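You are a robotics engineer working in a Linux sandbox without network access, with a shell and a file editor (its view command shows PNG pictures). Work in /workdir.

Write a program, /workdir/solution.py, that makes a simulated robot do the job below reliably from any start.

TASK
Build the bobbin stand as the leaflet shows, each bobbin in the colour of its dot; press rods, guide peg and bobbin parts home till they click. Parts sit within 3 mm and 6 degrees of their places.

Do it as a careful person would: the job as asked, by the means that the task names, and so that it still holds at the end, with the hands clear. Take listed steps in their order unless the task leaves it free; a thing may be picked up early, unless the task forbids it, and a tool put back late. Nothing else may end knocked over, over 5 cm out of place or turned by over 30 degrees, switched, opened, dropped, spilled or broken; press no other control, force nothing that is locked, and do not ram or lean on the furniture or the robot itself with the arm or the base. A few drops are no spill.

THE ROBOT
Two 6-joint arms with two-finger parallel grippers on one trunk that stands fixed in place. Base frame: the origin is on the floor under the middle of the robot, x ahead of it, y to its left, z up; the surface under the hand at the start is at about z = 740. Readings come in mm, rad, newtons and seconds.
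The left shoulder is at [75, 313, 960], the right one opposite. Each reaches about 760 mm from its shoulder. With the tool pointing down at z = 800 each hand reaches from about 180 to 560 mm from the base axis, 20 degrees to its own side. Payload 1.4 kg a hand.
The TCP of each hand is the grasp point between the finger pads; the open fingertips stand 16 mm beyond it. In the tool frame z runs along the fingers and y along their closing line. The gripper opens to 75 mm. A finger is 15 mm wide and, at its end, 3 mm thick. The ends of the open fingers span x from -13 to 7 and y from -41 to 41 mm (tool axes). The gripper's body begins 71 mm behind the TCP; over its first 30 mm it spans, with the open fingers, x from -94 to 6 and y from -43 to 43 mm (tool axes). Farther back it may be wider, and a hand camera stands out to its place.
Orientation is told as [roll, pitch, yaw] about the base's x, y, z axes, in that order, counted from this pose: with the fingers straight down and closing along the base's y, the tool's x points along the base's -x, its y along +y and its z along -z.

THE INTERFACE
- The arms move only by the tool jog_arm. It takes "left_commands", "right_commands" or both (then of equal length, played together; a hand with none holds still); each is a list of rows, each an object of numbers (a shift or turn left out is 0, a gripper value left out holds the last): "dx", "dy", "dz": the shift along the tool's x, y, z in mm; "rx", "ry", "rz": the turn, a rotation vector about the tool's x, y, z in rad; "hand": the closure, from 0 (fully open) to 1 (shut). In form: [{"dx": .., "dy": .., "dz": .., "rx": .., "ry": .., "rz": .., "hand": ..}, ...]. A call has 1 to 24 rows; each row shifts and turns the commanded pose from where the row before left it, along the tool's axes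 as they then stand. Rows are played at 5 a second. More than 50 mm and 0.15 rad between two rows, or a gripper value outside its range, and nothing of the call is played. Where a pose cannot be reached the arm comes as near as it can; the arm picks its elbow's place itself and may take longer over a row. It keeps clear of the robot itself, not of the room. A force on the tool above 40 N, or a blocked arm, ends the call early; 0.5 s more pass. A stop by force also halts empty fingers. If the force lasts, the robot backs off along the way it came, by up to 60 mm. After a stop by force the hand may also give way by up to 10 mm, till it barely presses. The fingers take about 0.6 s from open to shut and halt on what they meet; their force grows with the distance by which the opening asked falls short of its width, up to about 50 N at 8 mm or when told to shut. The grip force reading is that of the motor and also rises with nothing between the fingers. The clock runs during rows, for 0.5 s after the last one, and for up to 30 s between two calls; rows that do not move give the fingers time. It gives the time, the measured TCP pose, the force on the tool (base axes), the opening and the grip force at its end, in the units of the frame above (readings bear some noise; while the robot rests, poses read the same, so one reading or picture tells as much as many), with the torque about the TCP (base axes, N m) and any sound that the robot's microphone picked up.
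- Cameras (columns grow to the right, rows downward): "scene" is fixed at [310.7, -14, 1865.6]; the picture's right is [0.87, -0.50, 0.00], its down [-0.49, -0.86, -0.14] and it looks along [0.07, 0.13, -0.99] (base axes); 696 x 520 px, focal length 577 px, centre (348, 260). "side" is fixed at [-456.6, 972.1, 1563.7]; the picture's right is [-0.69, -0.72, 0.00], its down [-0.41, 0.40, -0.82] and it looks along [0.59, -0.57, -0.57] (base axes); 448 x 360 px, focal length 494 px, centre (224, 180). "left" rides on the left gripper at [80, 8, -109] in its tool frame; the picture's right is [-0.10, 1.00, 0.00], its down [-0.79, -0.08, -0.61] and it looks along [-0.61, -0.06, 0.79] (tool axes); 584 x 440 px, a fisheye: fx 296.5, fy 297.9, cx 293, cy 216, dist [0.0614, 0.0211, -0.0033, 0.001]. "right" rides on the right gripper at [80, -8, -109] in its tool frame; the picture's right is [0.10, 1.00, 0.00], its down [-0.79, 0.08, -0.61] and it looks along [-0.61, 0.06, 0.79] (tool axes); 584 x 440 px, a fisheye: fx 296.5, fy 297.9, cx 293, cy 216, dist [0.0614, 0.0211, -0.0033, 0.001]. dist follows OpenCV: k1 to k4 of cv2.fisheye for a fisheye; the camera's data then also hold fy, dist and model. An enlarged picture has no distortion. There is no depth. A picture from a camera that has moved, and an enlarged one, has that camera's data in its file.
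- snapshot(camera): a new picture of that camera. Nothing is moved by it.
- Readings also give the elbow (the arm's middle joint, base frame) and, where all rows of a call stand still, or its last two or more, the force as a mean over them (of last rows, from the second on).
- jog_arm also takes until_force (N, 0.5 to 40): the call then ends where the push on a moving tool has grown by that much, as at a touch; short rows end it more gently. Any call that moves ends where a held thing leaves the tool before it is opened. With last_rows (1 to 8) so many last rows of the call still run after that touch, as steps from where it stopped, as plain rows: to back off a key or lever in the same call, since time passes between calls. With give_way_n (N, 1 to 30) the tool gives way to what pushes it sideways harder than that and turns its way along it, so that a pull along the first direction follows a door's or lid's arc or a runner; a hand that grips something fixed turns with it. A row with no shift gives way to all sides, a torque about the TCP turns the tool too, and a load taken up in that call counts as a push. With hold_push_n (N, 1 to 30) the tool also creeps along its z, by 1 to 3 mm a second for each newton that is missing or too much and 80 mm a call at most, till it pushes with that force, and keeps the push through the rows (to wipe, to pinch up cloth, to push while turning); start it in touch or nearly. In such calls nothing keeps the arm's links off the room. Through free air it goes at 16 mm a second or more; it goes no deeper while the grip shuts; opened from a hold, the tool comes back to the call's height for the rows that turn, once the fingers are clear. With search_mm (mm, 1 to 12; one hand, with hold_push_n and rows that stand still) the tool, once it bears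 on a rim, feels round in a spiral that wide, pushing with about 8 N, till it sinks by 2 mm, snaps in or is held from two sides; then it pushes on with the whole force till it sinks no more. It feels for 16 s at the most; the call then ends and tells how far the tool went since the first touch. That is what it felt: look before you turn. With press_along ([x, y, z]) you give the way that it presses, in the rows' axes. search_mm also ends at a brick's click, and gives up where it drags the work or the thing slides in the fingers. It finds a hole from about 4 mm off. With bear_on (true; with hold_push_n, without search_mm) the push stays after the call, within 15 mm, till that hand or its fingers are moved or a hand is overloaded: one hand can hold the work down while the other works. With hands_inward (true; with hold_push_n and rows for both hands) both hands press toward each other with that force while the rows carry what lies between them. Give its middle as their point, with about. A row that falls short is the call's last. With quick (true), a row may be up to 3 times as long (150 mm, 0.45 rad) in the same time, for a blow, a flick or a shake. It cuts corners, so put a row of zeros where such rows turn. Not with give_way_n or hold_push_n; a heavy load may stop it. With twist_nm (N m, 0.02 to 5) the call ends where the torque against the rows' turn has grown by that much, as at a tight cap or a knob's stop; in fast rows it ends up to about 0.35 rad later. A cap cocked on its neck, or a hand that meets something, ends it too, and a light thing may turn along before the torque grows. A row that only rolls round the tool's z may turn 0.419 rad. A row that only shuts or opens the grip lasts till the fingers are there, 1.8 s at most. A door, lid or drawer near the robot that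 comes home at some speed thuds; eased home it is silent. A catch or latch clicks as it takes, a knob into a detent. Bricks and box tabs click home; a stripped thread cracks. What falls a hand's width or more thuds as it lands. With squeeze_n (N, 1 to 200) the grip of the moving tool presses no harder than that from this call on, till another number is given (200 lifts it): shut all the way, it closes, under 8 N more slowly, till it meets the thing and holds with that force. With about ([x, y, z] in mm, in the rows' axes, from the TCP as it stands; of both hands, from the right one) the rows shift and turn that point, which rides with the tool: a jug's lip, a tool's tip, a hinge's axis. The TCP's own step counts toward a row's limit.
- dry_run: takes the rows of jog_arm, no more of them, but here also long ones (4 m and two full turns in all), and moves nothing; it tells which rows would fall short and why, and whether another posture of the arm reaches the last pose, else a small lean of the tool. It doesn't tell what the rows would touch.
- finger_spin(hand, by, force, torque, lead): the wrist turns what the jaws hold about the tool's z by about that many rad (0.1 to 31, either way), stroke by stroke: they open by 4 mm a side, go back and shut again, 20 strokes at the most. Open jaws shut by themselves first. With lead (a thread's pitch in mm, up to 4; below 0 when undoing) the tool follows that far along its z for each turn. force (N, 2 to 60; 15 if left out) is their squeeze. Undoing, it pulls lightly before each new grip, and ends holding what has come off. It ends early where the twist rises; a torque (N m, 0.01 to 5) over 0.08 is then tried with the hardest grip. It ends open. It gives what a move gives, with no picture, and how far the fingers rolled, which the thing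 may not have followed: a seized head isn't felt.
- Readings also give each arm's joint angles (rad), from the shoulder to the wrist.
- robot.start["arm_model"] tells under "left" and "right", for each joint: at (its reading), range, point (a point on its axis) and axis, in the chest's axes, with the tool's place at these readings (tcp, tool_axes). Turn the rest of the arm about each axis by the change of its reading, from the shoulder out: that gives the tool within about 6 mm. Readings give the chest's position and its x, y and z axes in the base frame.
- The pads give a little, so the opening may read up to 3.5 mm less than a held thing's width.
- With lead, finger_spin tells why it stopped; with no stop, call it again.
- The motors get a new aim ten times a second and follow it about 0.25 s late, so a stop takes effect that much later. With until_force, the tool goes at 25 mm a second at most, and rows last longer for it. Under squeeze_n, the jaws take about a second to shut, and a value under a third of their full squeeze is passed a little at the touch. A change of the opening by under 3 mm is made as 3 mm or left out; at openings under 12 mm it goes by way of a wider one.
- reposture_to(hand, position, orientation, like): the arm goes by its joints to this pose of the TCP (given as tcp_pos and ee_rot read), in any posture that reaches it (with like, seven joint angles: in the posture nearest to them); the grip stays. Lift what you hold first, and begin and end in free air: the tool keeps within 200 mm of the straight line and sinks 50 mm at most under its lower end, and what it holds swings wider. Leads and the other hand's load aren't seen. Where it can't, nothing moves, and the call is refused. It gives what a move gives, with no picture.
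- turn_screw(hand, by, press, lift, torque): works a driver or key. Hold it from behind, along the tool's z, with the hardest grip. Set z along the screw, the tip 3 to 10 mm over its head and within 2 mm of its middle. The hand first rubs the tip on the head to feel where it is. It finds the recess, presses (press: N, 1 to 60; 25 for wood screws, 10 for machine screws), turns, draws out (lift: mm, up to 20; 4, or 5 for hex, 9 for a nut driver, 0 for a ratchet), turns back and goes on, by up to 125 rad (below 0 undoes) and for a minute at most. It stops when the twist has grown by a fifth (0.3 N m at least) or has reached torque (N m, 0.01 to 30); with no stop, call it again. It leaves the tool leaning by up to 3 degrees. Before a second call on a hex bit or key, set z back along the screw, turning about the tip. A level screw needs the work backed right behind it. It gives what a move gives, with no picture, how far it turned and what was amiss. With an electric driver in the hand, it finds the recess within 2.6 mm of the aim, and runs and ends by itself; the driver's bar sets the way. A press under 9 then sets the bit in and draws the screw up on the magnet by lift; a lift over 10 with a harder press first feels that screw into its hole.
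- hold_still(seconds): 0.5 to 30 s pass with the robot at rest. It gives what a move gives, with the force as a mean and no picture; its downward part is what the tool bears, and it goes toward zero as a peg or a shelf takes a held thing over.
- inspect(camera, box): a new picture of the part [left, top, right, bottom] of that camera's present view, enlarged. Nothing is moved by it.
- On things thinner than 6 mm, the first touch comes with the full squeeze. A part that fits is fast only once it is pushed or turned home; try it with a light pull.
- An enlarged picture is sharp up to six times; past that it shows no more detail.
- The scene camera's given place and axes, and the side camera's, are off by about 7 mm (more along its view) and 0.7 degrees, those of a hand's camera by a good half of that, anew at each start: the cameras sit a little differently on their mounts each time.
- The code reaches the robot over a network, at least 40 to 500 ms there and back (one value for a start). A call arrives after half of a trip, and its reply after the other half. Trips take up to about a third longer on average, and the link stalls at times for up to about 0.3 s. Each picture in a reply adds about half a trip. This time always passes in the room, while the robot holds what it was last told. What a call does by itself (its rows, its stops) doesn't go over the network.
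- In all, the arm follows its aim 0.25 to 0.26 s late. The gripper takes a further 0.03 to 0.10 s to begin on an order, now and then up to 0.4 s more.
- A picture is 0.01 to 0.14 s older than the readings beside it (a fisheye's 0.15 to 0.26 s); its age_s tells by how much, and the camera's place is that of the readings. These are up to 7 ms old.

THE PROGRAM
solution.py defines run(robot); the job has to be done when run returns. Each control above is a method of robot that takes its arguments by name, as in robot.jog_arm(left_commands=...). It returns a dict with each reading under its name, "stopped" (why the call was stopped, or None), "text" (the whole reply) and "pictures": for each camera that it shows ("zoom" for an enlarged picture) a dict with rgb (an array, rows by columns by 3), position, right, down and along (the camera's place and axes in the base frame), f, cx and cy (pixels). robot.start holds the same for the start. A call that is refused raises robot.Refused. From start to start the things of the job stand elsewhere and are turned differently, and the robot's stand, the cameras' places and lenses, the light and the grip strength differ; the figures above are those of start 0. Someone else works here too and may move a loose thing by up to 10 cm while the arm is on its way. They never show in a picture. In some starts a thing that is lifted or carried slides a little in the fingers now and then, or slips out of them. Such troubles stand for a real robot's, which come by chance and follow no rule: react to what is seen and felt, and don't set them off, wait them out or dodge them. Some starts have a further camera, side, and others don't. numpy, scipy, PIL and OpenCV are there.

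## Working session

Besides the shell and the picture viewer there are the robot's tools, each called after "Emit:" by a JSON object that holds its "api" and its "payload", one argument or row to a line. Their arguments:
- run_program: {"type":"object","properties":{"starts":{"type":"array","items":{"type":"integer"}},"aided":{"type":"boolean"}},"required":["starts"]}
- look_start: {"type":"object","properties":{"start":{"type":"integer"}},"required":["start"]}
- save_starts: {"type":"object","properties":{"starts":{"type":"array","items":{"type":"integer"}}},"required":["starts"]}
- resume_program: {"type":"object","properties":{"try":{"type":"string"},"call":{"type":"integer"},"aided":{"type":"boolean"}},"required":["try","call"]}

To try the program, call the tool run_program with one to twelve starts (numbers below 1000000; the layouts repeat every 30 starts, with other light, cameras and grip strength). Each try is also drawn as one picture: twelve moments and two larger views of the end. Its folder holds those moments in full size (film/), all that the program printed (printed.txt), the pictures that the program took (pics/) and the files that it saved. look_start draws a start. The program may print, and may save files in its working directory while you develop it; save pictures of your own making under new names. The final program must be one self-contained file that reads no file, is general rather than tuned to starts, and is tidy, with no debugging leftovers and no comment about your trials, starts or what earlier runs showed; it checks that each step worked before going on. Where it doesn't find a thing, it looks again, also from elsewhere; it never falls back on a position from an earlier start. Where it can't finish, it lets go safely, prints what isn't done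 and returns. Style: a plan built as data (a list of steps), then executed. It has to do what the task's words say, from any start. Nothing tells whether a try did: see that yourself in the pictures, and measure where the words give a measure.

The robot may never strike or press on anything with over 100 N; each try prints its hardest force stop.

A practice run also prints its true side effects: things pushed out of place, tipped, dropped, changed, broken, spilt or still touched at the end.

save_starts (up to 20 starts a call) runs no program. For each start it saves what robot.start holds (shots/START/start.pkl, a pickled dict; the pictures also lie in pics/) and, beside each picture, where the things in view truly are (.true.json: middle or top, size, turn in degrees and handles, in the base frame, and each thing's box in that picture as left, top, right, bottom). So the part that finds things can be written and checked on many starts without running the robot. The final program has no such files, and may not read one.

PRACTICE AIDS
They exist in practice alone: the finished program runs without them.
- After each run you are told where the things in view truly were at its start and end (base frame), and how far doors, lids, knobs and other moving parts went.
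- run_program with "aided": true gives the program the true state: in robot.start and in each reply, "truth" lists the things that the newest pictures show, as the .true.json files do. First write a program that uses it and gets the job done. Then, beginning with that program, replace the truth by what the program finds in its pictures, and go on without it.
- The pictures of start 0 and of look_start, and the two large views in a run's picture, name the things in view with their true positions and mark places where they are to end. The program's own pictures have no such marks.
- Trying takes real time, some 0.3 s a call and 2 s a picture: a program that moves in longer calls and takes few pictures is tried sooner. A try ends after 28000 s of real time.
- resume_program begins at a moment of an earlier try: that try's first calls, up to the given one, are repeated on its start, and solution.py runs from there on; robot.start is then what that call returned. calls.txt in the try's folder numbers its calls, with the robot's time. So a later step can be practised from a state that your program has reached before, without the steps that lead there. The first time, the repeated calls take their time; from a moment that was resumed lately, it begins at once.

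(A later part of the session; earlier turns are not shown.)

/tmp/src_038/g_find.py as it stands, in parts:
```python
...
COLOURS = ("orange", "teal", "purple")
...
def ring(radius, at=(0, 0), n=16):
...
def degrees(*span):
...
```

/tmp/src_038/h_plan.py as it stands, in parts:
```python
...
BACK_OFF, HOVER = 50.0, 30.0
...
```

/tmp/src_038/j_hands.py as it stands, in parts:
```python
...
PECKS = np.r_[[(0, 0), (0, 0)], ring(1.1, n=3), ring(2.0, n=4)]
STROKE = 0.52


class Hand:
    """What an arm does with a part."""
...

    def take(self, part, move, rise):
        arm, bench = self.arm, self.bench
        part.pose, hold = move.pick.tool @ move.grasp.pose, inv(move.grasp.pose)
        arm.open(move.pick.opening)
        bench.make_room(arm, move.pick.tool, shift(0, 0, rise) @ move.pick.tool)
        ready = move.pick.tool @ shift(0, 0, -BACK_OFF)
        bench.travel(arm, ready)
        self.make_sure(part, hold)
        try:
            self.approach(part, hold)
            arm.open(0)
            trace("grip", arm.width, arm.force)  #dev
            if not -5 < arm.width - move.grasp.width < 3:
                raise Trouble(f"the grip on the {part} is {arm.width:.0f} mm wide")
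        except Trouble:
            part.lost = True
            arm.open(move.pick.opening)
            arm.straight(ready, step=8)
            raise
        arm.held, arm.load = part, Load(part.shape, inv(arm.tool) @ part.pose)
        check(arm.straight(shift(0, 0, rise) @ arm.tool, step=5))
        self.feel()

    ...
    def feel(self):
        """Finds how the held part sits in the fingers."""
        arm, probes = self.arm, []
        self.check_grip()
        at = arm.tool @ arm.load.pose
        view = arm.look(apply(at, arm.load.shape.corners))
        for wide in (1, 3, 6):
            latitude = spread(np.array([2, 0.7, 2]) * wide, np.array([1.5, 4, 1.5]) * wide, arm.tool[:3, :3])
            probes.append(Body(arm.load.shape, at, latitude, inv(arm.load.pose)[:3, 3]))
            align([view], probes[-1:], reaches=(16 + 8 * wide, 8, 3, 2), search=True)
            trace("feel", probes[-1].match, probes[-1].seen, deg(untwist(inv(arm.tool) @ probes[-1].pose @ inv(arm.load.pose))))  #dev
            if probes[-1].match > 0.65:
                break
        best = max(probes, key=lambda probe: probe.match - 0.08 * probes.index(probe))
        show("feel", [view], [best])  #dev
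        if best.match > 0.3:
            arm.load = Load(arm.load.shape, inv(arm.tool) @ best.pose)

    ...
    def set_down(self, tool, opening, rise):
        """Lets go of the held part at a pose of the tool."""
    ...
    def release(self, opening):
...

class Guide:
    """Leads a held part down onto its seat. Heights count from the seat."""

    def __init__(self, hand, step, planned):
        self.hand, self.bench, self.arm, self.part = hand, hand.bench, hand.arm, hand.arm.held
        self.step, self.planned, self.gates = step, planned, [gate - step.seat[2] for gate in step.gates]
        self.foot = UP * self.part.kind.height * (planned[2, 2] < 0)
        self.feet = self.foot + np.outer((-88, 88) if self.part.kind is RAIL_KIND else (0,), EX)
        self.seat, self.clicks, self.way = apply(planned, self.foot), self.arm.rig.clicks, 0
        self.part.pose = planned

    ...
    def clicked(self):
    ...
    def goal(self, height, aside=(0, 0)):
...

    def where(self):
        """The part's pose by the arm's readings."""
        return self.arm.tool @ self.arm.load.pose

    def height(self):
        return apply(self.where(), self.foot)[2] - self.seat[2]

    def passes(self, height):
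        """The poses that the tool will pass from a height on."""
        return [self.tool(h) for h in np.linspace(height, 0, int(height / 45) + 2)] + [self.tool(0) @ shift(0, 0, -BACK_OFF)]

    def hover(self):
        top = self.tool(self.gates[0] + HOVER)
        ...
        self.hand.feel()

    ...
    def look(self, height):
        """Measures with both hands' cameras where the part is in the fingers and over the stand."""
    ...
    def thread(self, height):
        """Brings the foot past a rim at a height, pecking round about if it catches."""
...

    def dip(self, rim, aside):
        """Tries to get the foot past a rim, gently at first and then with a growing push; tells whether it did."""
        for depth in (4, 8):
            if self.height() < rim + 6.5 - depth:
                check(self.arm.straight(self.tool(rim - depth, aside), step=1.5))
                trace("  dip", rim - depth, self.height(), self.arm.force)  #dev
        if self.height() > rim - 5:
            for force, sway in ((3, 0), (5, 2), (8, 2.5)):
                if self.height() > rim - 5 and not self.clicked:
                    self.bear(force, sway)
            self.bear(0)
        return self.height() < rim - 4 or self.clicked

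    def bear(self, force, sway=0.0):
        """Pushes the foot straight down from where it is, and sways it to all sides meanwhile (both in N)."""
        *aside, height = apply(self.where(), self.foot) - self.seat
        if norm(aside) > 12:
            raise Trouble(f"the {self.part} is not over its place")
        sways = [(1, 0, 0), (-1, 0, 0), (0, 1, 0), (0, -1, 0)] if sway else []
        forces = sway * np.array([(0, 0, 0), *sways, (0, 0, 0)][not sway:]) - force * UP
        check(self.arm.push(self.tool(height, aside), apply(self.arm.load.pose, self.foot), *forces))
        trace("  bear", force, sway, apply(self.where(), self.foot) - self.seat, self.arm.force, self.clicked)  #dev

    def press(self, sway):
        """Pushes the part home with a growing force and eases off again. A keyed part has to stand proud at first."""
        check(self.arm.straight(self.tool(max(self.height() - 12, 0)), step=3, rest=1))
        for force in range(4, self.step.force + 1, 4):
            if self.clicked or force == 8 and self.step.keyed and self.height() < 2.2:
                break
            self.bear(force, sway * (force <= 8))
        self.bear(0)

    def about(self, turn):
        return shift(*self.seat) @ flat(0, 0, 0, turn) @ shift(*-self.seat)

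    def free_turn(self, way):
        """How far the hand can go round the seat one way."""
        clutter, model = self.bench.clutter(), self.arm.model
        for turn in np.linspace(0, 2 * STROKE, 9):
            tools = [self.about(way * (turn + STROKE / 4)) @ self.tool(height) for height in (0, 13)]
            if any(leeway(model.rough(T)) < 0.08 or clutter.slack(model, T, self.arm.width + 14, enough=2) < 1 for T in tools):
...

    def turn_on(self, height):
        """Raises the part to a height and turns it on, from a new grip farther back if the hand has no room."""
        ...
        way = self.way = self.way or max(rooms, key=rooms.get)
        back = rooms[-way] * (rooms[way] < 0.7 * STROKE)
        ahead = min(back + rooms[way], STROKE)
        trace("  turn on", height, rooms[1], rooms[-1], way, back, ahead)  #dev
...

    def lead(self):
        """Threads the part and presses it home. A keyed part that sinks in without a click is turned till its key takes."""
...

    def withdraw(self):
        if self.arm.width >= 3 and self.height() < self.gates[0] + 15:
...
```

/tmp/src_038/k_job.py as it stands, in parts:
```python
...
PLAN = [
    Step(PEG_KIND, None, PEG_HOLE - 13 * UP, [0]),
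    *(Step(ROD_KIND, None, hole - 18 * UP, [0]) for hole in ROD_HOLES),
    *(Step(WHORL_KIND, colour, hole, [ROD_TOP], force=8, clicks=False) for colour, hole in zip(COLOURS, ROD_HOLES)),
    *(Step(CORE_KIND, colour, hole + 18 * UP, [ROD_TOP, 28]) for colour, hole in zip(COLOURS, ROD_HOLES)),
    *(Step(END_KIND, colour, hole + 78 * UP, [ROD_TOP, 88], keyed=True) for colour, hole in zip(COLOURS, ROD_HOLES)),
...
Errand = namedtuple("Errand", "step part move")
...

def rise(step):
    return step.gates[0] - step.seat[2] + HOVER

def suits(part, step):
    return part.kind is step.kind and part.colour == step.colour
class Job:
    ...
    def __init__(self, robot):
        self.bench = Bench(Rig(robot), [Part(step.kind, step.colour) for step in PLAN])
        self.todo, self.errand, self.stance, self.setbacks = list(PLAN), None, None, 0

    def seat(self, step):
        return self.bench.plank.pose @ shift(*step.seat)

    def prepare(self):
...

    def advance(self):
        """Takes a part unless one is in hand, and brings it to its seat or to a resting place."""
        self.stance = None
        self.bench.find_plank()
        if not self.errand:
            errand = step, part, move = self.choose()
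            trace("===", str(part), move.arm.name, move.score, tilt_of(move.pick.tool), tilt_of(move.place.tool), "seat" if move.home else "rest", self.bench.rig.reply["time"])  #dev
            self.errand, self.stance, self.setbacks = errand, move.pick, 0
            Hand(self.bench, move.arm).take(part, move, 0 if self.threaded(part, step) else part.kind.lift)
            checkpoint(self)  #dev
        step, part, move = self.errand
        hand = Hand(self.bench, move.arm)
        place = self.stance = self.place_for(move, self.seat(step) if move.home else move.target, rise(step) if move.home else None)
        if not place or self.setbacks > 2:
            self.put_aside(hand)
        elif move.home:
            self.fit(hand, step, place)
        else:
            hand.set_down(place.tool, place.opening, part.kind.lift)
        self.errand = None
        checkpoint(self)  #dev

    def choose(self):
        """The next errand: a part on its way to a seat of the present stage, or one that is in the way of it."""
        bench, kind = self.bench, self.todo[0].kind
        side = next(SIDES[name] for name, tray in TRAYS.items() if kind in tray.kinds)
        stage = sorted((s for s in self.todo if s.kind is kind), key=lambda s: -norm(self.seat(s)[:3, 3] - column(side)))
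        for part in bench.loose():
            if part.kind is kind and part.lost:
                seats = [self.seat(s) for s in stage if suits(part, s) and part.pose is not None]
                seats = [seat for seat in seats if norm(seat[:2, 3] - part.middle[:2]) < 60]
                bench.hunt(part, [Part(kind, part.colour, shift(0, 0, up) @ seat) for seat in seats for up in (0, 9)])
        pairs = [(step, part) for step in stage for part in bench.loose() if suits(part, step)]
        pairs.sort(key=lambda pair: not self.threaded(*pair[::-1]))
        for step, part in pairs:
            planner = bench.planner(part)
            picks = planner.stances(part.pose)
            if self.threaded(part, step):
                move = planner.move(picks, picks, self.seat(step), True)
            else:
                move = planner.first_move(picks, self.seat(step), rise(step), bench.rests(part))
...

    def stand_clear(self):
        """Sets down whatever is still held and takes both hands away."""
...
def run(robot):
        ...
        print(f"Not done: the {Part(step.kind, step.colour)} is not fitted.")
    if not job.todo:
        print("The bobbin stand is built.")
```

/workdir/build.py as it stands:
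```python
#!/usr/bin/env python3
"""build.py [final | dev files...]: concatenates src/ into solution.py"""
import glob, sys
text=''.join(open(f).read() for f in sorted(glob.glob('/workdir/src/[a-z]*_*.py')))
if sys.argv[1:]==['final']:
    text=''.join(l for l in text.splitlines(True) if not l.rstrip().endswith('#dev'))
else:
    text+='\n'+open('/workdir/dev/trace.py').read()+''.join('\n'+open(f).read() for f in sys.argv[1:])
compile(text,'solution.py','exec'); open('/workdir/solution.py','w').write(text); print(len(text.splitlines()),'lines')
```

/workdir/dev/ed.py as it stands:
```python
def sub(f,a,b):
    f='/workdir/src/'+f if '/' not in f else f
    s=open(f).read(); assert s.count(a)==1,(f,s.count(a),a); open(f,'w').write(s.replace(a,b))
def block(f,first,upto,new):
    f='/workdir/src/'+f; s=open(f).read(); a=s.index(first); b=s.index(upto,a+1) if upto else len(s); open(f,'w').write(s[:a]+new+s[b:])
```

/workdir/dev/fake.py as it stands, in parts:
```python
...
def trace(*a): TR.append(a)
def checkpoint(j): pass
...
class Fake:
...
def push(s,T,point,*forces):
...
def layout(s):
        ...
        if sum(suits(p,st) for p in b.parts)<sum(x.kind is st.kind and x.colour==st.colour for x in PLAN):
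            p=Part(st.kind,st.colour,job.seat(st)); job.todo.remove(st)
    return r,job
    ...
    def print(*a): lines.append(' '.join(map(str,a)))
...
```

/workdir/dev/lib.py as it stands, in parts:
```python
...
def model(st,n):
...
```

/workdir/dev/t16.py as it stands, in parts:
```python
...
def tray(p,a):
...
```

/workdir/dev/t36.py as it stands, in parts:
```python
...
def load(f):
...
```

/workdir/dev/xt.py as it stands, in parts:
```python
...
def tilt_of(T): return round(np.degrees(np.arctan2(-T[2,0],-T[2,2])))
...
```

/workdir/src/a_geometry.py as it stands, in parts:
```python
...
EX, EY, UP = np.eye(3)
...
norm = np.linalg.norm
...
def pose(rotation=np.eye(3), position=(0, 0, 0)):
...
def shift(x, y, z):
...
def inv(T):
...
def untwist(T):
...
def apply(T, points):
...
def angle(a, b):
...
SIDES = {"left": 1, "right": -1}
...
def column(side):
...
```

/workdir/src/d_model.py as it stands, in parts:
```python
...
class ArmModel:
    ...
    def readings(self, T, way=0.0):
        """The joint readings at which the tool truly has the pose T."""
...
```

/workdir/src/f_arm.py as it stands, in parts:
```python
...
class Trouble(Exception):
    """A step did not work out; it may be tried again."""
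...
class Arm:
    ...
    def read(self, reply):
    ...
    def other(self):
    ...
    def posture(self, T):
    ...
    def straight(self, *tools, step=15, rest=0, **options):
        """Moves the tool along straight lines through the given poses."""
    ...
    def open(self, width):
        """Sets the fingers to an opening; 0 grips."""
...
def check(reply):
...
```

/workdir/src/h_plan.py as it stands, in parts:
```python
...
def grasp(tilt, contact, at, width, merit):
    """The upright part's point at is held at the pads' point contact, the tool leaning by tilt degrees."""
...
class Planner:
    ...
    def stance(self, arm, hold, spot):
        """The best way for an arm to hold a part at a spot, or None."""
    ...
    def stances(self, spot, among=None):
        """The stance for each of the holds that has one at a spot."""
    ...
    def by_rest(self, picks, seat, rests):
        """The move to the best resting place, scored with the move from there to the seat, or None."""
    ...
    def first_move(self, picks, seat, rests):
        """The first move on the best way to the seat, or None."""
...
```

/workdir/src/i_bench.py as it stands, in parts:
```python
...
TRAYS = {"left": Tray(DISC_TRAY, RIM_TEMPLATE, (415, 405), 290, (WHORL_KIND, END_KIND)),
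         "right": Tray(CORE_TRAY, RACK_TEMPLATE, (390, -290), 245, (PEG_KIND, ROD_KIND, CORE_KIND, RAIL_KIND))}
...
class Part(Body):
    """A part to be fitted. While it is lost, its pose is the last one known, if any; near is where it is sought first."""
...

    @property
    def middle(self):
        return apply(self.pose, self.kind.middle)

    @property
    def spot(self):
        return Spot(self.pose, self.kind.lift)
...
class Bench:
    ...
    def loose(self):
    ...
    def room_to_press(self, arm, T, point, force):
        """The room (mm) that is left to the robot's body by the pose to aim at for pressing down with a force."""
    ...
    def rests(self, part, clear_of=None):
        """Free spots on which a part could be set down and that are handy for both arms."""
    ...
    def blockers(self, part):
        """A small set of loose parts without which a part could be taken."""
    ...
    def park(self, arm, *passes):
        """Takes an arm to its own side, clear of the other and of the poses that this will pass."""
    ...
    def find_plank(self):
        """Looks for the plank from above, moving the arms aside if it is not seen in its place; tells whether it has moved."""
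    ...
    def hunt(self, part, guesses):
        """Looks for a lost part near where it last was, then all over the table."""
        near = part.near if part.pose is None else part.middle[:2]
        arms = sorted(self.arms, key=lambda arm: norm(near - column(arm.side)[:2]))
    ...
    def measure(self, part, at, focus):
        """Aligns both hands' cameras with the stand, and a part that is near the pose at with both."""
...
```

```bash
cd /workdir && ls -d --full-time runs/02[6-9]* runs/03* -l | awk '{print $6,$7,$9}' | cut -c1-60 | awk '{split($3,a,"_"); if(a[1]!=p){print; p=a[1]}}'; ls -l --full-time /tmp/src_038 | head -3; for d in runs/030_start3 runs/038_start4; do ls -l --full-time $d/c0*.pkl | sed -n '1p;$p'; done; sed -n '/^class ArmModel/,$p' src/d_model.py; python - <<'E'
import json,glob
t=json.load(open(glob.glob('shots/3/pics/*scene.true.json')[0]))
t=t if isinstance(t,list) else t.get('things',t)
print([x for x in t if 'core' in x['name']][:2])
E
```

```text
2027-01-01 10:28:37.090773640 runs/026_start1
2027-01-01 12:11:19.307068233 runs/027_start0
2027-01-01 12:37:09.791142356 runs/028_start0
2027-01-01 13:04:24.791220519 runs/029_start0
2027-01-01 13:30:20.475294890 runs/030_start0
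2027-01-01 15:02:23.611558931 runs/031_start10
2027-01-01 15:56:56.859715413 runs/032_start10
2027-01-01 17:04:56.215910432 runs/033_start10
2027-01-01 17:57:23.544060894 runs/034_start10
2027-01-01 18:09:02.936094329 runs/035_start0
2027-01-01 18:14:34.976110203 runs/036_start0
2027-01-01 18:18:16.632120799 runs/037_start0
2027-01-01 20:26:54.252489750 runs/038_start0
total 132
-rw-r--r-- 1 agent agent  5821 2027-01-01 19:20:51.295237357 +0000 a_geometry.py
-rw-r--r-- 1 agent agent  8824 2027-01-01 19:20:51.295116917 +0000 b_shapes.py
-rw-r--r-- 1 agent agent 22708 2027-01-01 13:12:21.402592259 +0000 runs/030_start3/c0086.pkl
-rw-r--r-- 1 agent agent 22920 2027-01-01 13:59:19.393784507 +0000 runs/030_start3/c0992.pkl
-rw-r--r-- 1 agent agent 22776 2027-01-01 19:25:19.432313114 +0000 runs/038_start4/c0087.pkl
-rw-r--r-- 1 agent agent 23949 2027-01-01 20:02:05.940418599 +0000 runs/038_start4/c0988.pkl
class ArmModel:
    """Where a tool truly is for given joint readings, learned from looks at the plank.

    The unknowns are the errors of the arm's base and of the hand, the joints' zero errors,
    their sag under the links' weight, and the play of the first joint.
    """

    SCALE = np.r_[[15] * 3, [0.015] * 3, [3] * 3, [0.01] * 3, [0.025] * 6,
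                  [0.0005, 0.001, 0.003, 0.006, 0.002], 0.001]
    USUAL = np.r_[8, 0, 0, 0, -0.012, 0, [0] * 9, 0.03, 0, 0, [0.0005, 0.0007, 0.007, 0.012, 0], -0.0015]
    TYPICAL = np.array([0, 0.5, 1.7, 0.5, 1.57, 0])

    def __init__(self, side, mount):
        self.side, self.mount, self.looks = side, mount, []
        self.adopt(np.zeros(len(self.SCALE)))

    def adopt(self, errors):
        self.errors, self.values = errors, self.USUAL + errors * self.SCALE
        self.base = shift(*column(self.side)) @ twist(self.values[:6]) @ shift(*-column(self.side))
        self.hand, self.sag = twist(self.values[6:12]), np.r_[0, self.values[18:23]]
        self.usual = self.offsets(self.TYPICAL)

    def offsets(self, q, way=0.0):
        return self.values[12:18] + self.sag * weight_torques(self.side, q) + np.r_[self.values[23] * way, np.zeros(5)]

    def tool(self, q, way=0.0):
        return self.base @ forward(self.side, q + self.offsets(q, way)) @ self.hand

    def links(self, q):
        """Points along the axis of the upper arm, and along those of the forearm and wrist."""
        shoulder, elbow, fore, wrist = apply(self.base, chain(self.side, q + self.usual)[0])
        return np.linspace(shoulder, elbow, 9), np.r_[np.linspace(elbow, fore, 9), np.linspace(fore, wrist, 3)]

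    def rough(self, T):
        """The joint readings for a true pose or a stack of them, with the usual sag."""
        return joints(self.side, inv(self.base) @ T @ inv(self.hand)) - self.usual

    def readings(self, T, way=0.0):
        """The joint readings at which the tool truly has the pose T."""
        q = self.rough(T)
        true = q + self.usual
        for _ in range(3):
            q = true - self.offsets(q, way)
        return q

    def strained(self, q, point, force):
        """The posture to aim at for a point of the tool to exert a force (N) in the posture q."""
        return q + push_torques(self.side, q, point, force) * (1 / STIFFNESS + self.sag)

    def learn(self, q, way, camera, plank):
        """Adds a look in which the plank, seen from the pose camera, was aligned as the body plank."""
        back = np.kron(np.eye(2), plank.pose[:3, :3].T)
        noise = back @ (plank.covariance + spread(0.4, 0.1)) @ back.T
        self.looks.append((q, way, inv(camera) @ plank.pose, np.linalg.cholesky(np.linalg.inv(noise)).T))

    def misfits(self, plank, errors):
        self.adopt(errors)
        return np.array([weight @ untwist(inv(plank) @ self.tool(q, way) @ self.mount @ seen)
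                         for q, way, seen, weight in self.looks])

    def solve(self, plank):
        errors = self.errors
        for _ in range(3):
            misfit = self.misfits(plank, errors)
            trust = np.repeat(1 / np.sqrt(1 + (misfit ** 2).sum(1) / 25), 6)
            slopes = np.array([(self.misfits(plank, errors + 1e-4 * e) - misfit).ravel() * trust / 1e-4
                               for e in np.eye(len(errors))])
            information = slopes @ slopes.T + np.eye(len(errors))
            errors = errors - np.linalg.solve(information, slopes @ (misfit.ravel() * trust) + errors)
        return norm(self.misfits(plank, errors), axis=1)
[{'name': 'orange bobbin core', 'centre': [462.0, -448.0, 763.0], 'size': [33.0, 33.0, 70.0], 'yaw': -135.0, 'tilt': 90, 'foot_top_z': [741.0, 784.0], 'box': [208, 417, 229, 454]}, {'name': 'teal bobbin core', 'centre': [303.0, -369.0, 763.0], 'size': [33.0, 33.0, 70.0], 'yaw': 54.0, 'tilt': 90, 'foot_top_z': [740.0, 785.0], 'box': [201, 332, 219, 368]}]
```

```bash
cd /workdir && cat > /tmp/e2.py <<'E'
import sys; sys.path.insert(0,'/workdir/dev')
from ed import *
H='j_hands.py'
block(H,'    def passes(self, height):','    def hover(self):','''    def offset(self):
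        """Where the foot is, counted from the seat."""
        return apply(self.where(), self.foot) - self.seat

    def height(self):
        return self.offset()[2]

    def passes(self, height):
        """The poses that the tool will pass or aim at from a height on."""
        arm, home = self.arm, self.tool(0)
        strained = arm.model.strained(arm.posture(home), apply(arm.load.pose, self.foot), -0.8 * self.step.force * UP)
        way_down = [self.tool(h) for h in np.linspace(height, 0, int(height / 45) + 2)]
        return [*way_down, arm.model.tool(strained), home @ shift(0, 0, -BACK_OFF)]

''')
sub(H,'''    def height(self):
        return apply(self.where(), self.foot)[2] - self.seat[2]

''','')
block(H,'    def dip(self, rim, aside):','    def about(self, turn):','''    def dip(self, rim, aside):
        """Tries to get the foot past a rim, gently at first and then with a growing push; tells whether it did."""
        for depth in (4, 8):
            check(self.arm.straight(self.tool(rim - depth, aside), step=1.5))
            trace("  dip", rim - depth, self.height(), self.arm.force)  #dev
            if self.height() > rim - 1.5:
                break
        if self.height() > rim - 5:
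            for force, sway in ((1.5, 2), (5, 2), (8, 2.5)):
                if self.height() > rim - 5 and not self.clicked:
                    self.bear(force, sway, aside)
            self.ease()
        return self.height() < rim - 4 or self.clicked

    def bear(self, force, sway=0.0, aside=None):
        """Pushes the foot straight down, and sways it to all sides meanwhile (both in N)."""
        arm, offset = self.arm, self.offset()
        tool, foot = self.tool(offset[2], offset[:2] if aside is None else aside), apply(arm.load.pose, self.foot)
        if norm(offset[:2]) > 12:
            raise Trouble(f"the {self.part} is not over its place")
        if force > self.force and self.bench.room_to_press(arm, tool, foot, force) < 0:
            raise Trouble(f"there is no room to press the {self.part}")
        self.force = force
        check(arm.push(tool, foot, *((sway * STAR if sway else np.zeros((1, 3))) - force * UP)))
        trace("  bear", force, sway, self.offset(), arm.force, self.clicked)  #dev

    def ease(self):
        while self.force > LIGHT_PUSH:
            self.bear(max(self.force - 8, LIGHT_PUSH))

    def press(self, sway):
        """Pushes the part home with a growing force and eases off again. A keyed part has to stand proud at first."""
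        check(self.arm.straight(self.tool(max(self.height() - 12, 0)), step=3, rest=1))
        for force in range(4, self.step.force + 1, 4):
            if self.clicked or force == 8 and self.step.keyed and self.height() < 2.2:
                break
            self.bear(force, sway * (force <= 8))
        self.ease()

''')
sub(H,'STROKE = 0.52\n','STAR = np.r_[[(0, 0)], ring(1, n=6)[[0, 3, 1, 4, 2, 5]], [(0, 0)]] @ np.eye(2, 3)\nSTROKE, LIGHT_PUSH = 0.52, 2.0\n')
sub(H,'''self.seat, self.clicks, self.way = apply(planned, self.foot), self.arm.rig.clicks, 0''','''self.seat, self.clicks, self.way, self.force = apply(planned, self.foot), self.arm.rig.clicks, 0, 0''')
block(H,'    def withdraw(self):',None,'''    def break_off(self):
        """Lifts a part that is barely in clear of the stand; one that is threaded is lowered and let go."""
        arm, top = self.arm, self.gates[0]
        if norm(self.offset()[:2]) > 15 or self.height() > top + 12:
            return
        deep = self.height() < top - 9
        with contextlib.suppress(Trouble):
            arm.straight(arm.tool, step=5)
            arm.straight(shift(0, 0, (0 if deep else top + 15) - self.height()) @ arm.tool, step=5, until_force=8 if deep else 15)
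        if self.height() < top - 2:
            self.part.pose, self.part.lost, self.part.views = self.where(), self.height() > 12, []
            self.hand.release(arm.width + 14)
''')
J='k_job.py'
block(J,'def rise(step):','def suits(','')
sub(J,'''        return self.bench.plank.pose @ shift(*step.seat)
''','''        return Spot(self.bench.plank.pose @ shift(*step.seat), step.gates[0] - step.seat[2] + HOVER, step.force)
''')
block(J,'    def advance(self):','    def stand_clear(self):','''    def advance(self):
        """Takes a part unless one is in hand, and brings it to its seat or to a resting place."""
        self.stance = None
        self.bench.find_plank()
        if not self.errand:
            errand = step, part, move = self.choose()
            trace("===", str(part), move.arm.name, move.score, tilt_of(move.pick.tool), tilt_of(move.place.tool), "seat" if move.target.force else "rest", self.bench.rig.reply["time"])  #dev
            self.errand, self.stance, self.setbacks = errand, move.pick, 0
            Hand(self.bench, move.arm).take(part, move, 0 if self.threaded(part.pose, step) else part.kind.lift)
            checkpoint(self)  #dev
        step, part, move = self.errand
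        hand, target = Hand(self.bench, move.arm), self.seat(step) if move.target.force else move.target
        if self.threaded(hand.where(), step):
            self.fit(hand, step, move.pick._replace(tool=move.arm.tool))
        else:
            place = self.stance = self.place_for(move, target)
            if not place or self.setbacks > 2:
                self.put_aside(hand)
            elif target.force:
                self.fit(hand, step, place)
            else:
                hand.set_down(place.tool, place.opening, part.kind.lift)
        self.errand = None
        checkpoint(self)  #dev

    def choose(self):
        """The next errand: a part on its way to a seat of the present stage, or one that is in the way of it."""
        bench, kind = self.bench, self.todo[0].kind
        side = next(SIDES[name] for name, tray in TRAYS.items() if kind in tray.kinds)
        stage = sorted((s for s in self.todo if s.kind is kind), key=lambda s: -norm(self.seat(s).pose[:3, 3] - column(side)))
        for part in bench.loose():
            if part.kind is kind and part.lost:
                seats = [self.seat(s).pose for s in stage if suits(part, s)]
                seats = [seat for seat in seats if norm(seat[:2, 3] - part.whereabouts) < 60]
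                bench.hunt(part, [Part(kind, part.colour, shift(0, 0, up) @ seat) for seat in seats for up in (0, 9)])
        pairs = [(step, part) for step in stage for part in bench.loose() if suits(part, step)]
        pairs.sort(key=lambda pair: not self.threaded(pair[1].pose, pair[0]))
        for step, part in pairs:
            planner = bench.planner(part)
            if self.threaded(part.pose, step):
                picks = planner.stances(Spot(part.pose, 14, step.force))
                move = planner.move(picks, picks, self.seat(step))
            else:
                move = planner.first_move(planner.stances(part.spot), self.seat(step), bench.rests(part))
            if move:
                return Errand(step, part, move)
        for _, part in pairs:
            for blocker in bench.blockers(part):
                step, planner = next(s for s in self.todo if suits(blocker, s)), bench.planner(blocker)
                move = planner.by_rest(planner.stances(blocker.spot), self.seat(step), bench.rests(blocker, part))
                if move:
                    return Errand(step, blocker, move)
        pairs[0][1].lost = True
        raise Trouble(f"there is no way to take the {pairs[0][1]}")

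    def threaded(self, at, step):
        """Whether a part with the pose at already stands on the axis of a step's seat."""
        ends = apply(inv(self.seat(step).pose) @ at, [(0, 0, 0), 2 * step.kind.middle])
        return norm(ends[:, :2], axis=1).max() < 9 and ends[:, 2].min() < step.gates[0] - step.seat[2] - 2

    def place_for(self, move, target):
        """The planned stance at the target, or a new one after a setback, if the part has slid or if the target has moved."""
        arm = move.arm
        changes = untwist(inv(move.grasp.pose) @ arm.load.pose), untwist(inv(move.target.pose) @ target.pose)
        if not self.setbacks and all(norm(change[:3]) < 4 and norm(change[3:]) < 0.1 for change in changes):
            return move.place._replace(tool=move.place.tool @ move.grasp.pose @ inv(arm.load.pose))
        return self.bench.planner(arm.held, holder=arm).stances(target).get(0)

    def guide(self, hand, step, near):
        """A guide to that pose of the held part on its seat which is most like a given one."""
        return Guide(hand, step, min(self.seat(step).pose @ step.kind.turns, key=lambda T: norm(T[:3, :3] - near[:3, :3])))

    def fit(self, hand, step, place):
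        """Seats the part in a hand, lets go of it and checks that it sits right."""
        part, guide = hand.arm.held, self.guide(hand, step, place.tool @ hand.arm.load.pose)
        try:
            if not self.threaded(hand.where(), step):
                guide.hover()
            guide.lead()
        finally:
            if guide.clicked:
                self.tick_off(step, part, guide.goal(0))
        part.pose, part.views = guide.goal(0), []
        hand.release(place.opening)
        if not guide.clicked:
            guide.verify()
            self.tick_off(step, part, part.pose)
            self.unclicked += [part] * step.clicks
        print("seated", part, guide.clicked, round(self.bench.rig.time))  #dev

    def tick_off(self, step, part, at):
        part.pose, part.seated = at, True
        self.todo = [other for other in self.todo if other is not step]

    def put_aside(self, hand):
        """Sets a held part down on a free spot, or lets it go as close above one as the hand can get."""
        arm, part = hand.arm, hand.arm.held
        planner = self.bench.planner(part, holder=arm)
        for up in (0, 10, 25, 50, 90):
            for rest in self.bench.rests(part):
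                place = planner.stances(rest._replace(pose=shift(0, 0, up) @ rest.pose)).get(0)
                if place:
                    hand.set_down(place.tool, place.opening, part.kind.lift)
                    part.pose, part.lost = rest.pose, up > 0
                    return
        raise Trouble(f"there is no place to set the {part} down")

    def recover(self):
        """Notes which stance did not work, and frees the hand from a part that has slipped out or is on the stand."""
        self.setbacks += 1
        if self.stance:
            self.bench.flops.append(self.stance.tool)
        if not self.errand:
            return
        step, part, move = self.errand
        arm, hand = move.arm, Hand(self.bench, move.arm)
        with contextlib.suppress(Trouble):
            self.bench.park(arm.other)
        if arm.held and part.seated:
            arm.straight(arm.tool, step=5)
            hand.release(arm.width + 14)
        elif arm.held and arm.width < 3:
            part.near, part.pose, part.lost = hand.where()[:2, 3], None, True
            hand.release(20)
        elif arm.held:
            self.guide(hand, step, hand.where()).break_off()
        if not arm.held:
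            self.errand = None

''')
sub(J,'self.todo, self.errand, self.stance, self.setbacks = list(PLAN), None, None, 0','self.todo, self.unclicked, self.errand, self.stance, self.setbacks = list(PLAN), [], None, None, 0')
sub(J,'''    if not job.todo:
''','''    for part in job.unclicked:
        print(f"Not done: the {part} is in its place but has not clicked.")
    if not job.todo and not job.unclicked:
''')
sub(H,'''    def take(self, part, move, rise):''','''    def where(self):
        """The held part's pose by the arm's readings."""
        return self.arm.tool @ self.arm.load.pose

    def take(self, part, move, rise):''')
sub(H,'''    def where(self):
        """The part's pose by the arm's readings."""
        return self.arm.tool @ self.arm.load.pose

''','')
s=open('/workdir/src/'+H).read()
a=s.index('class Guide'); s=s[:a]+s[a:].replace('self.where()','self.hand.where()'); open('/workdir/src/'+H,'w').write(s)
sub(H,'at = arm.tool @ arm.load.pose\n','at = self.where()\n')
sub(H,'''    def break_off(self):''','''    def verify(self):
        """Checks by sight that a part which has been let go sits on its seat."""
        part, home = self.part, self.part.pose
        probe = self.bench.measure(part, home, apply(home, part.shape.corners))
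        miss = norm(apply(probe.pose, self.feet) - apply(home, self.feet), axis=1).max()
        trace("verify", str(part), probe.match, miss, np.degrees(angle(probe.pose[:3, 2], home[:3, 2])))  #dev
        if probe.match < 0.4 or miss > 2.6 or angle(probe.pose[:3, 2], home[:3, 2]) > 0.09:
            part.pose, part.lost = probe.pose, probe.match < 0.4
            raise Trouble(f"the {part} does not sit in its place")

    def break_off(self):''')
B='i_bench.py'
sub(B,'''    @property
    def spot(self):''','''    @property
    def whereabouts(self):
        return self.near if self.pose is None else self.middle[:2]

    @property
    def spot(self):''')
sub(B,'near = part.near if part.pose is None else part.middle[:2]','near = part.whereabouts')
E
python /tmp/e2.py && grep -n "def ring" -A6 src/*.py && ./build.py dev/xt.py && sed -i 's/p=Part(st.kind,st.colour,job.seat(st)); job.todo.remove(st)/job.todo.remove(st)/' dev/fake.py && (timeout 500 python dev/fake.py 3 & timeout 500 python dev/fake.py 9; wait)
```

```text
src/g_find.py:102:def ring(radius, at=(0, 0), n=16):
src/g_find.py-103-    return circle(0, radius, n)[0][:, :2] + at[:2]
src/g_find.py-104-
src/g_find.py-105-
src/g_find.py-106-def patch(x, y, nx, ny, at=(0, 0)):
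src/g_find.py-107-    return np.array(list(itertools.product(np.linspace(-x, x, nx), np.linspace(-y, y, ny)))) + at
src/g_find.py-108-
2242 lines
3 cpu 68 t 561 jogs 302 todo 0 watch 26 [-0.6  0.1  0.6] []
9 cpu 104 t 643 jogs 340 todo 0 watch 30 [-1.3 -0.3  0.5] []
```

```bash
cd /workdir && ls -d runs/038* | tr '\n' ' '; python - <<'E'
import sys; sys.path.insert(0,'/workdir/dev')
from ed import *
H='j_hands.py'
sub(H,'def turn_on(self, height):','def turn_on(self, height, stroke=STROKE):')
sub(H,'(rooms[way] < 0.7 * STROKE)','(rooms[way] < 0.7 * stroke)')
sub(H,'min(back + rooms[way], STROKE)','min(back + rooms[way], stroke)')
E
cat > dev/x14.py <<'E'
lead_=Guide.lead
def facts(s,tag):
    T={}
    for cam in (s.arm.other.name,'scene',s.arm.name):
        if all(k in T for k in ('core','end')): break
        for t in s.arm.rig.robot.snapshot(camera=cam).get('truth') or []:
            w=t['name'].split()
            if w[0]==s.part.colour: T[w[-1]]=t
    if not all(k in T for k in ('core','end')): trace('FACT none',list(T)); return None
    c,e,w=T['core'],T['end'],T.get('whorl',dict(yaw=np.nan))
    r=(e['yaw']-c['yaw']+45)%90-45
    trace('FACT',s.part.colour,tag,'flip',int(c['tilt']>90),'rel',r,'h',e['centre'][2]-863,'corez',c['centre'][2]-823,'yaws',w['yaw'],c['yaw'],e['yaw'],'tilt',c['tilt'],e['tilt'],'read',round(s.height(),1),s.clicked)
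    return r
def lead(s):
    if not s.step.keyed: return lead_(s)
    low=4 if (COLOURS.index(s.part.colour)+int(s.bench.plank.pose[0,3]/7))%2 else 0
    passed=False; after=0
    for k in range(20):
        for gate in s.gates:
            if s.height()>gate-3: s.thread(gate)
        for jam in range(3):
            check(s.arm.straight(s.tool(max(s.height()-12,0)),step=3,rest=1))
            if not s.clicked: s.bear(4,1.5*jam)
            r=facts(s,'bear4')
            if s.clicked or s.height()<2.2: break
            s.press(1.5*jam); r=facts(s,'pressed')
            if s.clicked or s.height()<1.5: break
            s.look(0)
        s.ease()
        if s.clicked or r is None or after>=7: return
        if not s.way: s.way=max((1,-1),key=s.free_turn)
        d=(-s.way*r)%90
        if k<low: height,stroke=3,28
        else:
            height=13
            passed|=d<3 or d>87
            if passed: stroke=12; after+=1
            else: stroke=min(d-next(t for t in (20,13,7,0) if t<d-2.5),30)
        s.turn_on(height,np.radians(stroke)); facts(s,f'turned@{height}')
Guide.lead=lead
PATIENCE=5000
E
./build.py dev/xt.py dev/x14.py; cp -r src /tmp/src_039
```

```text
runs/038_start0 runs/038_start1 runs/038_start11 runs/038_start13 runs/038_start18 runs/038_start19 runs/038_start2 runs/038_start3 runs/038_start4 runs/038_start5 runs/038_start7 runs/038_start9 2284 lines
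```

Emit:
{"api": "run_program", "payload": {
  "starts": [3,6,8,9,10,12,14,15,16,17,18,19],
  "aided": true
}}

```text
start 3: the program ran to its end; ended at 3684 s after 2057 calls; force stops 0; side effects: none; picture: runs/039_start3/film.png
truly, at the start (base frame, mm): bobbin stand plank middle [463.0, -22.0, 755.0], turned 120.0 degrees; orange bobbin whorl middle [239.0, 359.0, 760.0], turned 159.0 degrees; teal bobbin whorl middle [449.0, 239.0, 760.0], turned -10.0 degrees; purple bobbin whorl middle [388.0, 432.0, 760.0], turned -159.0 degrees; beech top rail middle [417.0, -362.0, 756.0], turned -89.0 degrees; white guide peg middle [238.0, -467.0, 758.0], turned -27.0 degrees; steel bobbin rod middle [510.0, -280.0, 820.0], turned -89.0 degrees; orange bobbin core middle [462.0, -448.0, 763.0], turned -135.0 degrees; orange bobbin end middle [290.0, 262.0, 761.0], turned 80.0 degrees; steel bobbin rod middle [511.0, -330.0, 820.0], turned -89.0 degrees; teal bobbin core middle [303.0, -369.0, 763.0], turned 54.0 degrees; teal bobbin end middle [466.0, 358.0, 761.0], turned -14.0 degrees; steel bobbin rod middle [512.0, -380.0, 820.0], turned -89.0 degrees; purple bobbin core middle [324.0, -321.0, 763.0], turned -78.0 degrees; purple bobbin end middle [373.0, 272.0, 762.0], turned -99.0 degrees; bobbin core tray middle [392.0, -362.0, 755.0], turned -89.0 degrees
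truly, at the end (base frame, mm): bobbin stand plank middle [462.0, -23.0, 755.0], turned 120.0 degrees; orange bobbin whorl middle [492.0, -107.0, 784.0], turned 91.0 degrees; teal bobbin whorl middle [448.0, -30.0, 784.0], turned 37.0 degrees; purple bobbin whorl middle [405.0, 46.0, 784.0], turned -52.0 degrees; beech top rail middle [448.0, -30.0, 898.0], turned 120.0 degrees; white guide peg middle [475.0, 35.0, 787.0], turned 139.0 degrees; steel bobbin rod middle [492.0, -107.0, 826.0], turned 97.0 degrees; orange bobbin core middle [492.0, -107.0, 823.0], turned -65.0 degrees; orange bobbin end middle [492.0, -107.0, 863.0], turned 28.0 degrees; steel bobbin rod middle [448.0, -31.0, 826.0], turned -49.0 degrees; teal bobbin core middle [448.0, -30.0, 823.0], turned -94.0 degrees; teal bobbin end middle [448.0, -30.0, 863.0], turned 58.0 degrees; steel bobbin rod middle [404.0, 46.0, 826.0], turned -81.0 degrees; purple bobbin core middle [405.0, 46.0, 823.0], turned -53.0 degrees; purple bobbin end middle [405.0, 46.0, 863.0], turned 99.0 degrees; bobbin end tray middle [382.0, 332.0, 748.0], turned -98.0 degrees
seated guide peg True 298
Trying again: a move was stopped: stopped in row 9 (right hand): the held thing left the tool; the commanded pose is now the measured one.
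seated rod True 464
seated rod True 587
Trying again: a move was stopped: stopped in row 6 (right hand): the held thing left the tool; the commanded pose is now the measured one.
Trying again: the rod is not where it was.
Trying again: a move was stopped: stopped in row 8 (right hand): the held thing left the tool; the commanded pose is now the measured one.
seated rod True 840
seated orange whorl False 941
Trying again: a move was stopped: stopped in row 6 (right hand): the held thing left the tool; the commanded pose is now the measured one.
seated teal whorl False 1119
Trying again: the teal end is not where it was.
seated purple whorl False 1261
seated purple core True 1391
seated teal core True 1492
Trying again: a move was stopped: stopped in row 19 (right hand): the held thing left the tool; the commanded pose is now the measured one.
Trying again: something is in the way of the right hand.
Trying again: something is in the way of the right hand.
seated orange core True 1896
seated orange end True 2035
seated teal end False 2460
seated purple end False 3457
Trying again: something is in the way of the right hand.
Trying again: something is in the way of the right hand.
seated rail False 3668
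Not done: the teal end is in its place but has not clicked.
Not done: the purple end is in its place but has not clicked.

start 6: the program ran to its end; ended at 5218 s after 4050 calls; force stops 0; side effects: none; picture: runs/039_start6/film.png
truly, at the start (base frame, mm): bobbin stand plank middle [455.0, 113.0, 755.0], turned -125.0 degrees; orange bobbin whorl middle [247.0, 462.0, 760.0], turned 49.0 degrees; teal bobbin whorl middle [491.0, 361.0, 760.0], turned 166.0 degrees; purple bobbin whorl middle [385.0, 512.0, 760.0], turned 34.0 degrees; beech top rail middle [414.0, -222.0, 756.0], turned -89.0 degrees; white guide peg middle [489.0, -264.0, 755.0], turned 172.0 degrees; steel bobbin rod middle [510.0, -140.0, 820.0], turned -84.0 degrees; orange bobbin core middle [351.0, -218.0, 763.0], turned -139.0 degrees; orange bobbin end middle [276.0, 348.0, 761.0], turned -9.0 degrees; steel bobbin rod middle [516.0, -189.0, 820.0], turned -84.0 degrees; teal bobbin core middle [294.0, -309.0, 763.0], turned 67.0 degrees; teal bobbin end middle [487.0, 515.0, 761.0], turned 137.0 degrees; steel bobbin rod middle [521.0, -239.0, 820.0], turned -84.0 degrees; purple bobbin core middle [268.0, -223.0, 763.0], turned 14.0 degrees; purple bobbin end middle [396.0, 374.0, 762.0], turned -87.0 degrees; bobbin end tray middle [393.0, 434.0, 748.0], turned -87.0 degrees
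truly, at the end (base frame, mm): bobbin stand plank middle [452.0, 113.0, 755.0], turned -126.0 degrees; orange bobbin whorl middle [516.0, 175.0, 784.0], turned 156.0 degrees; teal bobbin whorl middle [465.0, 103.0, 784.0], turned 178.0 degrees; purple bobbin whorl middle [413.0, 32.0, 784.0], turned 20.0 degrees; beech top rail middle [413.0, -222.0, 756.0], turned -89.0 degrees; white guide peg middle [394.0, 101.0, 787.0], turned -115.0 degrees; steel bobbin rod middle [413.0, 32.0, 826.0], turned -56.0 degrees; orange bobbin core middle [516.0, 175.0, 823.0], turned -175.0 degrees; orange bobbin end middle [517.0, 175.0, 863.0], turned -12.0 degrees; steel bobbin rod middle [465.0, 103.0, 826.0], turned -57.0 degrees; teal bobbin core middle [465.0, 103.0, 823.0], turned 176.0 degrees; teal bobbin end middle [465.0, 103.0, 863.0], turned -97.0 degrees; steel bobbin rod middle [517.0, 175.0, 826.0], turned -37.0 degrees; purple bobbin core middle [413.0, 32.0, 823.0], turned 155.0 degrees; purple bobbin end middle [396.0, 374.0, 762.0], turned -87.0 degrees; bobbin core tray middle [399.0, -233.0, 755.0], turned -84.0 degrees
seated guide peg True 258
seated rod True 325
seated rod True 395
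seated rod True 461
Trying again: a move was stopped: stopped in row 4 (left hand): the held thing left the tool; the commanded pose is now the measured one.
seated orange whorl False 572
seated teal whorl False 652
Trying again: the purple whorl is not where it was.
seated purple whorl False 747
seated orange core True 831
seated teal core True 909
seated purple core True 1000
seated orange end False 1240
Trying again: something is in the way of the left hand.
Trying again: the left arm cannot reach there.
Trying again: the left arm fell short.
Trying again: something is in the way of the right hand.
Trying again: something is in the way of the left hand.
Trying again: the left arm cannot reach there.
Trying again: something is in the way of the left hand.
Trying again: the left arm cannot reach there.
Trying again: something is in the way of the right hand.
Trying again: the teal end does not go in.
Trying again: something is in the way of the right hand.
Trying again: something is in the way of the left hand.
Trying again: something is in the way of the left hand.
Trying again: something is in the way of the left hand.
Giving up: too many attempts have failed.
Not done: the teal end is not fitted.
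Not done: the purple end is not fitted.
Not done: the rail is not fitted.
Not done: the orange end is in its place but has not clicked.

start 8: the program ran to its end; ended at 2148 s after 1250 calls; force stops 0; side effects: none; picture: runs/039_start8/film.png
truly, at the start (base frame, mm): bobbin stand plank middle [403.0, 78.0, 755.0], turned -50.0 degrees; orange bobbin whorl middle [263.0, 465.0, 760.0], turned 131.0 degrees; teal bobbin whorl middle [521.0, 316.0, 760.0], turned -111.0 degrees; purple bobbin whorl middle [374.0, 432.0, 760.0], turned -83.0 degrees; beech top rail middle [435.0, -254.0, 756.0], turned -63.0 degrees; white guide peg middle [270.0, -367.0, 755.0], turned 17.0 degrees; steel bobbin rod middle [500.0, -170.0, 820.0], turned -84.0 degrees; orange bobbin core middle [258.0, -284.0, 763.0], turned -151.0 degrees; orange bobbin end middle [302.0, 335.0, 761.0], turned 15.0 degrees; steel bobbin rod middle [505.0, -220.0, 820.0], turned -84.0 degrees; teal bobbin core middle [333.0, -272.0, 763.0], turned -44.0 degrees; teal bobbin end middle [355.0, 528.0, 756.0], turned 160.0 degrees; steel bobbin rod middle [510.0, -270.0, 820.0], turned -84.0 degrees; purple bobbin core middle [234.0, -220.0, 781.0], turned 112.0 degrees; purple bobbin end middle [419.0, 335.0, 761.0], turned 122.0 degrees; bobbin core tray middle [389.0, -262.0, 755.0], turned -84.0 degrees
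truly, at the end (base frame, mm): bobbin stand plank middle [400.0, 75.0, 755.0], turned -50.0 degrees; orange bobbin whorl middle [356.0, 153.0, 784.0], turned -39.0 degrees; teal bobbin whorl middle [413.0, 85.0, 784.0], turned -179.0 degrees; purple bobbin whorl middle [468.0, 18.0, 784.0], turned -45.0 degrees; beech top rail middle [412.0, 85.0, 898.0], turned -50.0 degrees; white guide peg middle [397.0, 15.0, 787.0], turned -131.0 degrees; steel bobbin rod middle [469.0, 17.0, 826.0], turned -60.0 degrees; orange bobbin core middle [356.0, 153.0, 823.0], turned -110.0 degrees; orange bobbin end middle [356.0, 152.0, 863.0], turned 138.0 degrees; steel bobbin rod middle [356.0, 153.0, 826.0], turned -31.0 degrees; teal bobbin core middle [413.0, 85.0, 823.0], turned -136.0 degrees; teal bobbin end middle [413.0, 85.0, 863.0], turned 40.0 degrees; steel bobbin rod middle [412.0, 85.0, 826.0], turned -41.0 degrees; purple bobbin core middle [468.0, 18.0, 823.0], turned 162.0 degrees; purple bobbin end middle [468.0, 18.0, 863.0], turned 72.0 degrees; bobbin end tray middle [380.0, 387.0, 748.0], turned -83.0 degrees
seated guide peg True 375
seated rod True 471
seated rod True 554
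seated rod True 633
seated purple whorl False 720
seated teal whorl False 802
seated orange whorl False 885
seated orange core True 1016
seated teal core True 1114
seated purple core True 1229
seated purple end True 1356
seated teal end True 1480
seated orange end False 2046
seated rail False 2134
Not done: the orange end is in its place but has not clicked.

start 9: the program ran to its end; ended at 5013 s after 3107 calls; force stops 0; side effects: none; picture: runs/039_start9/film.png
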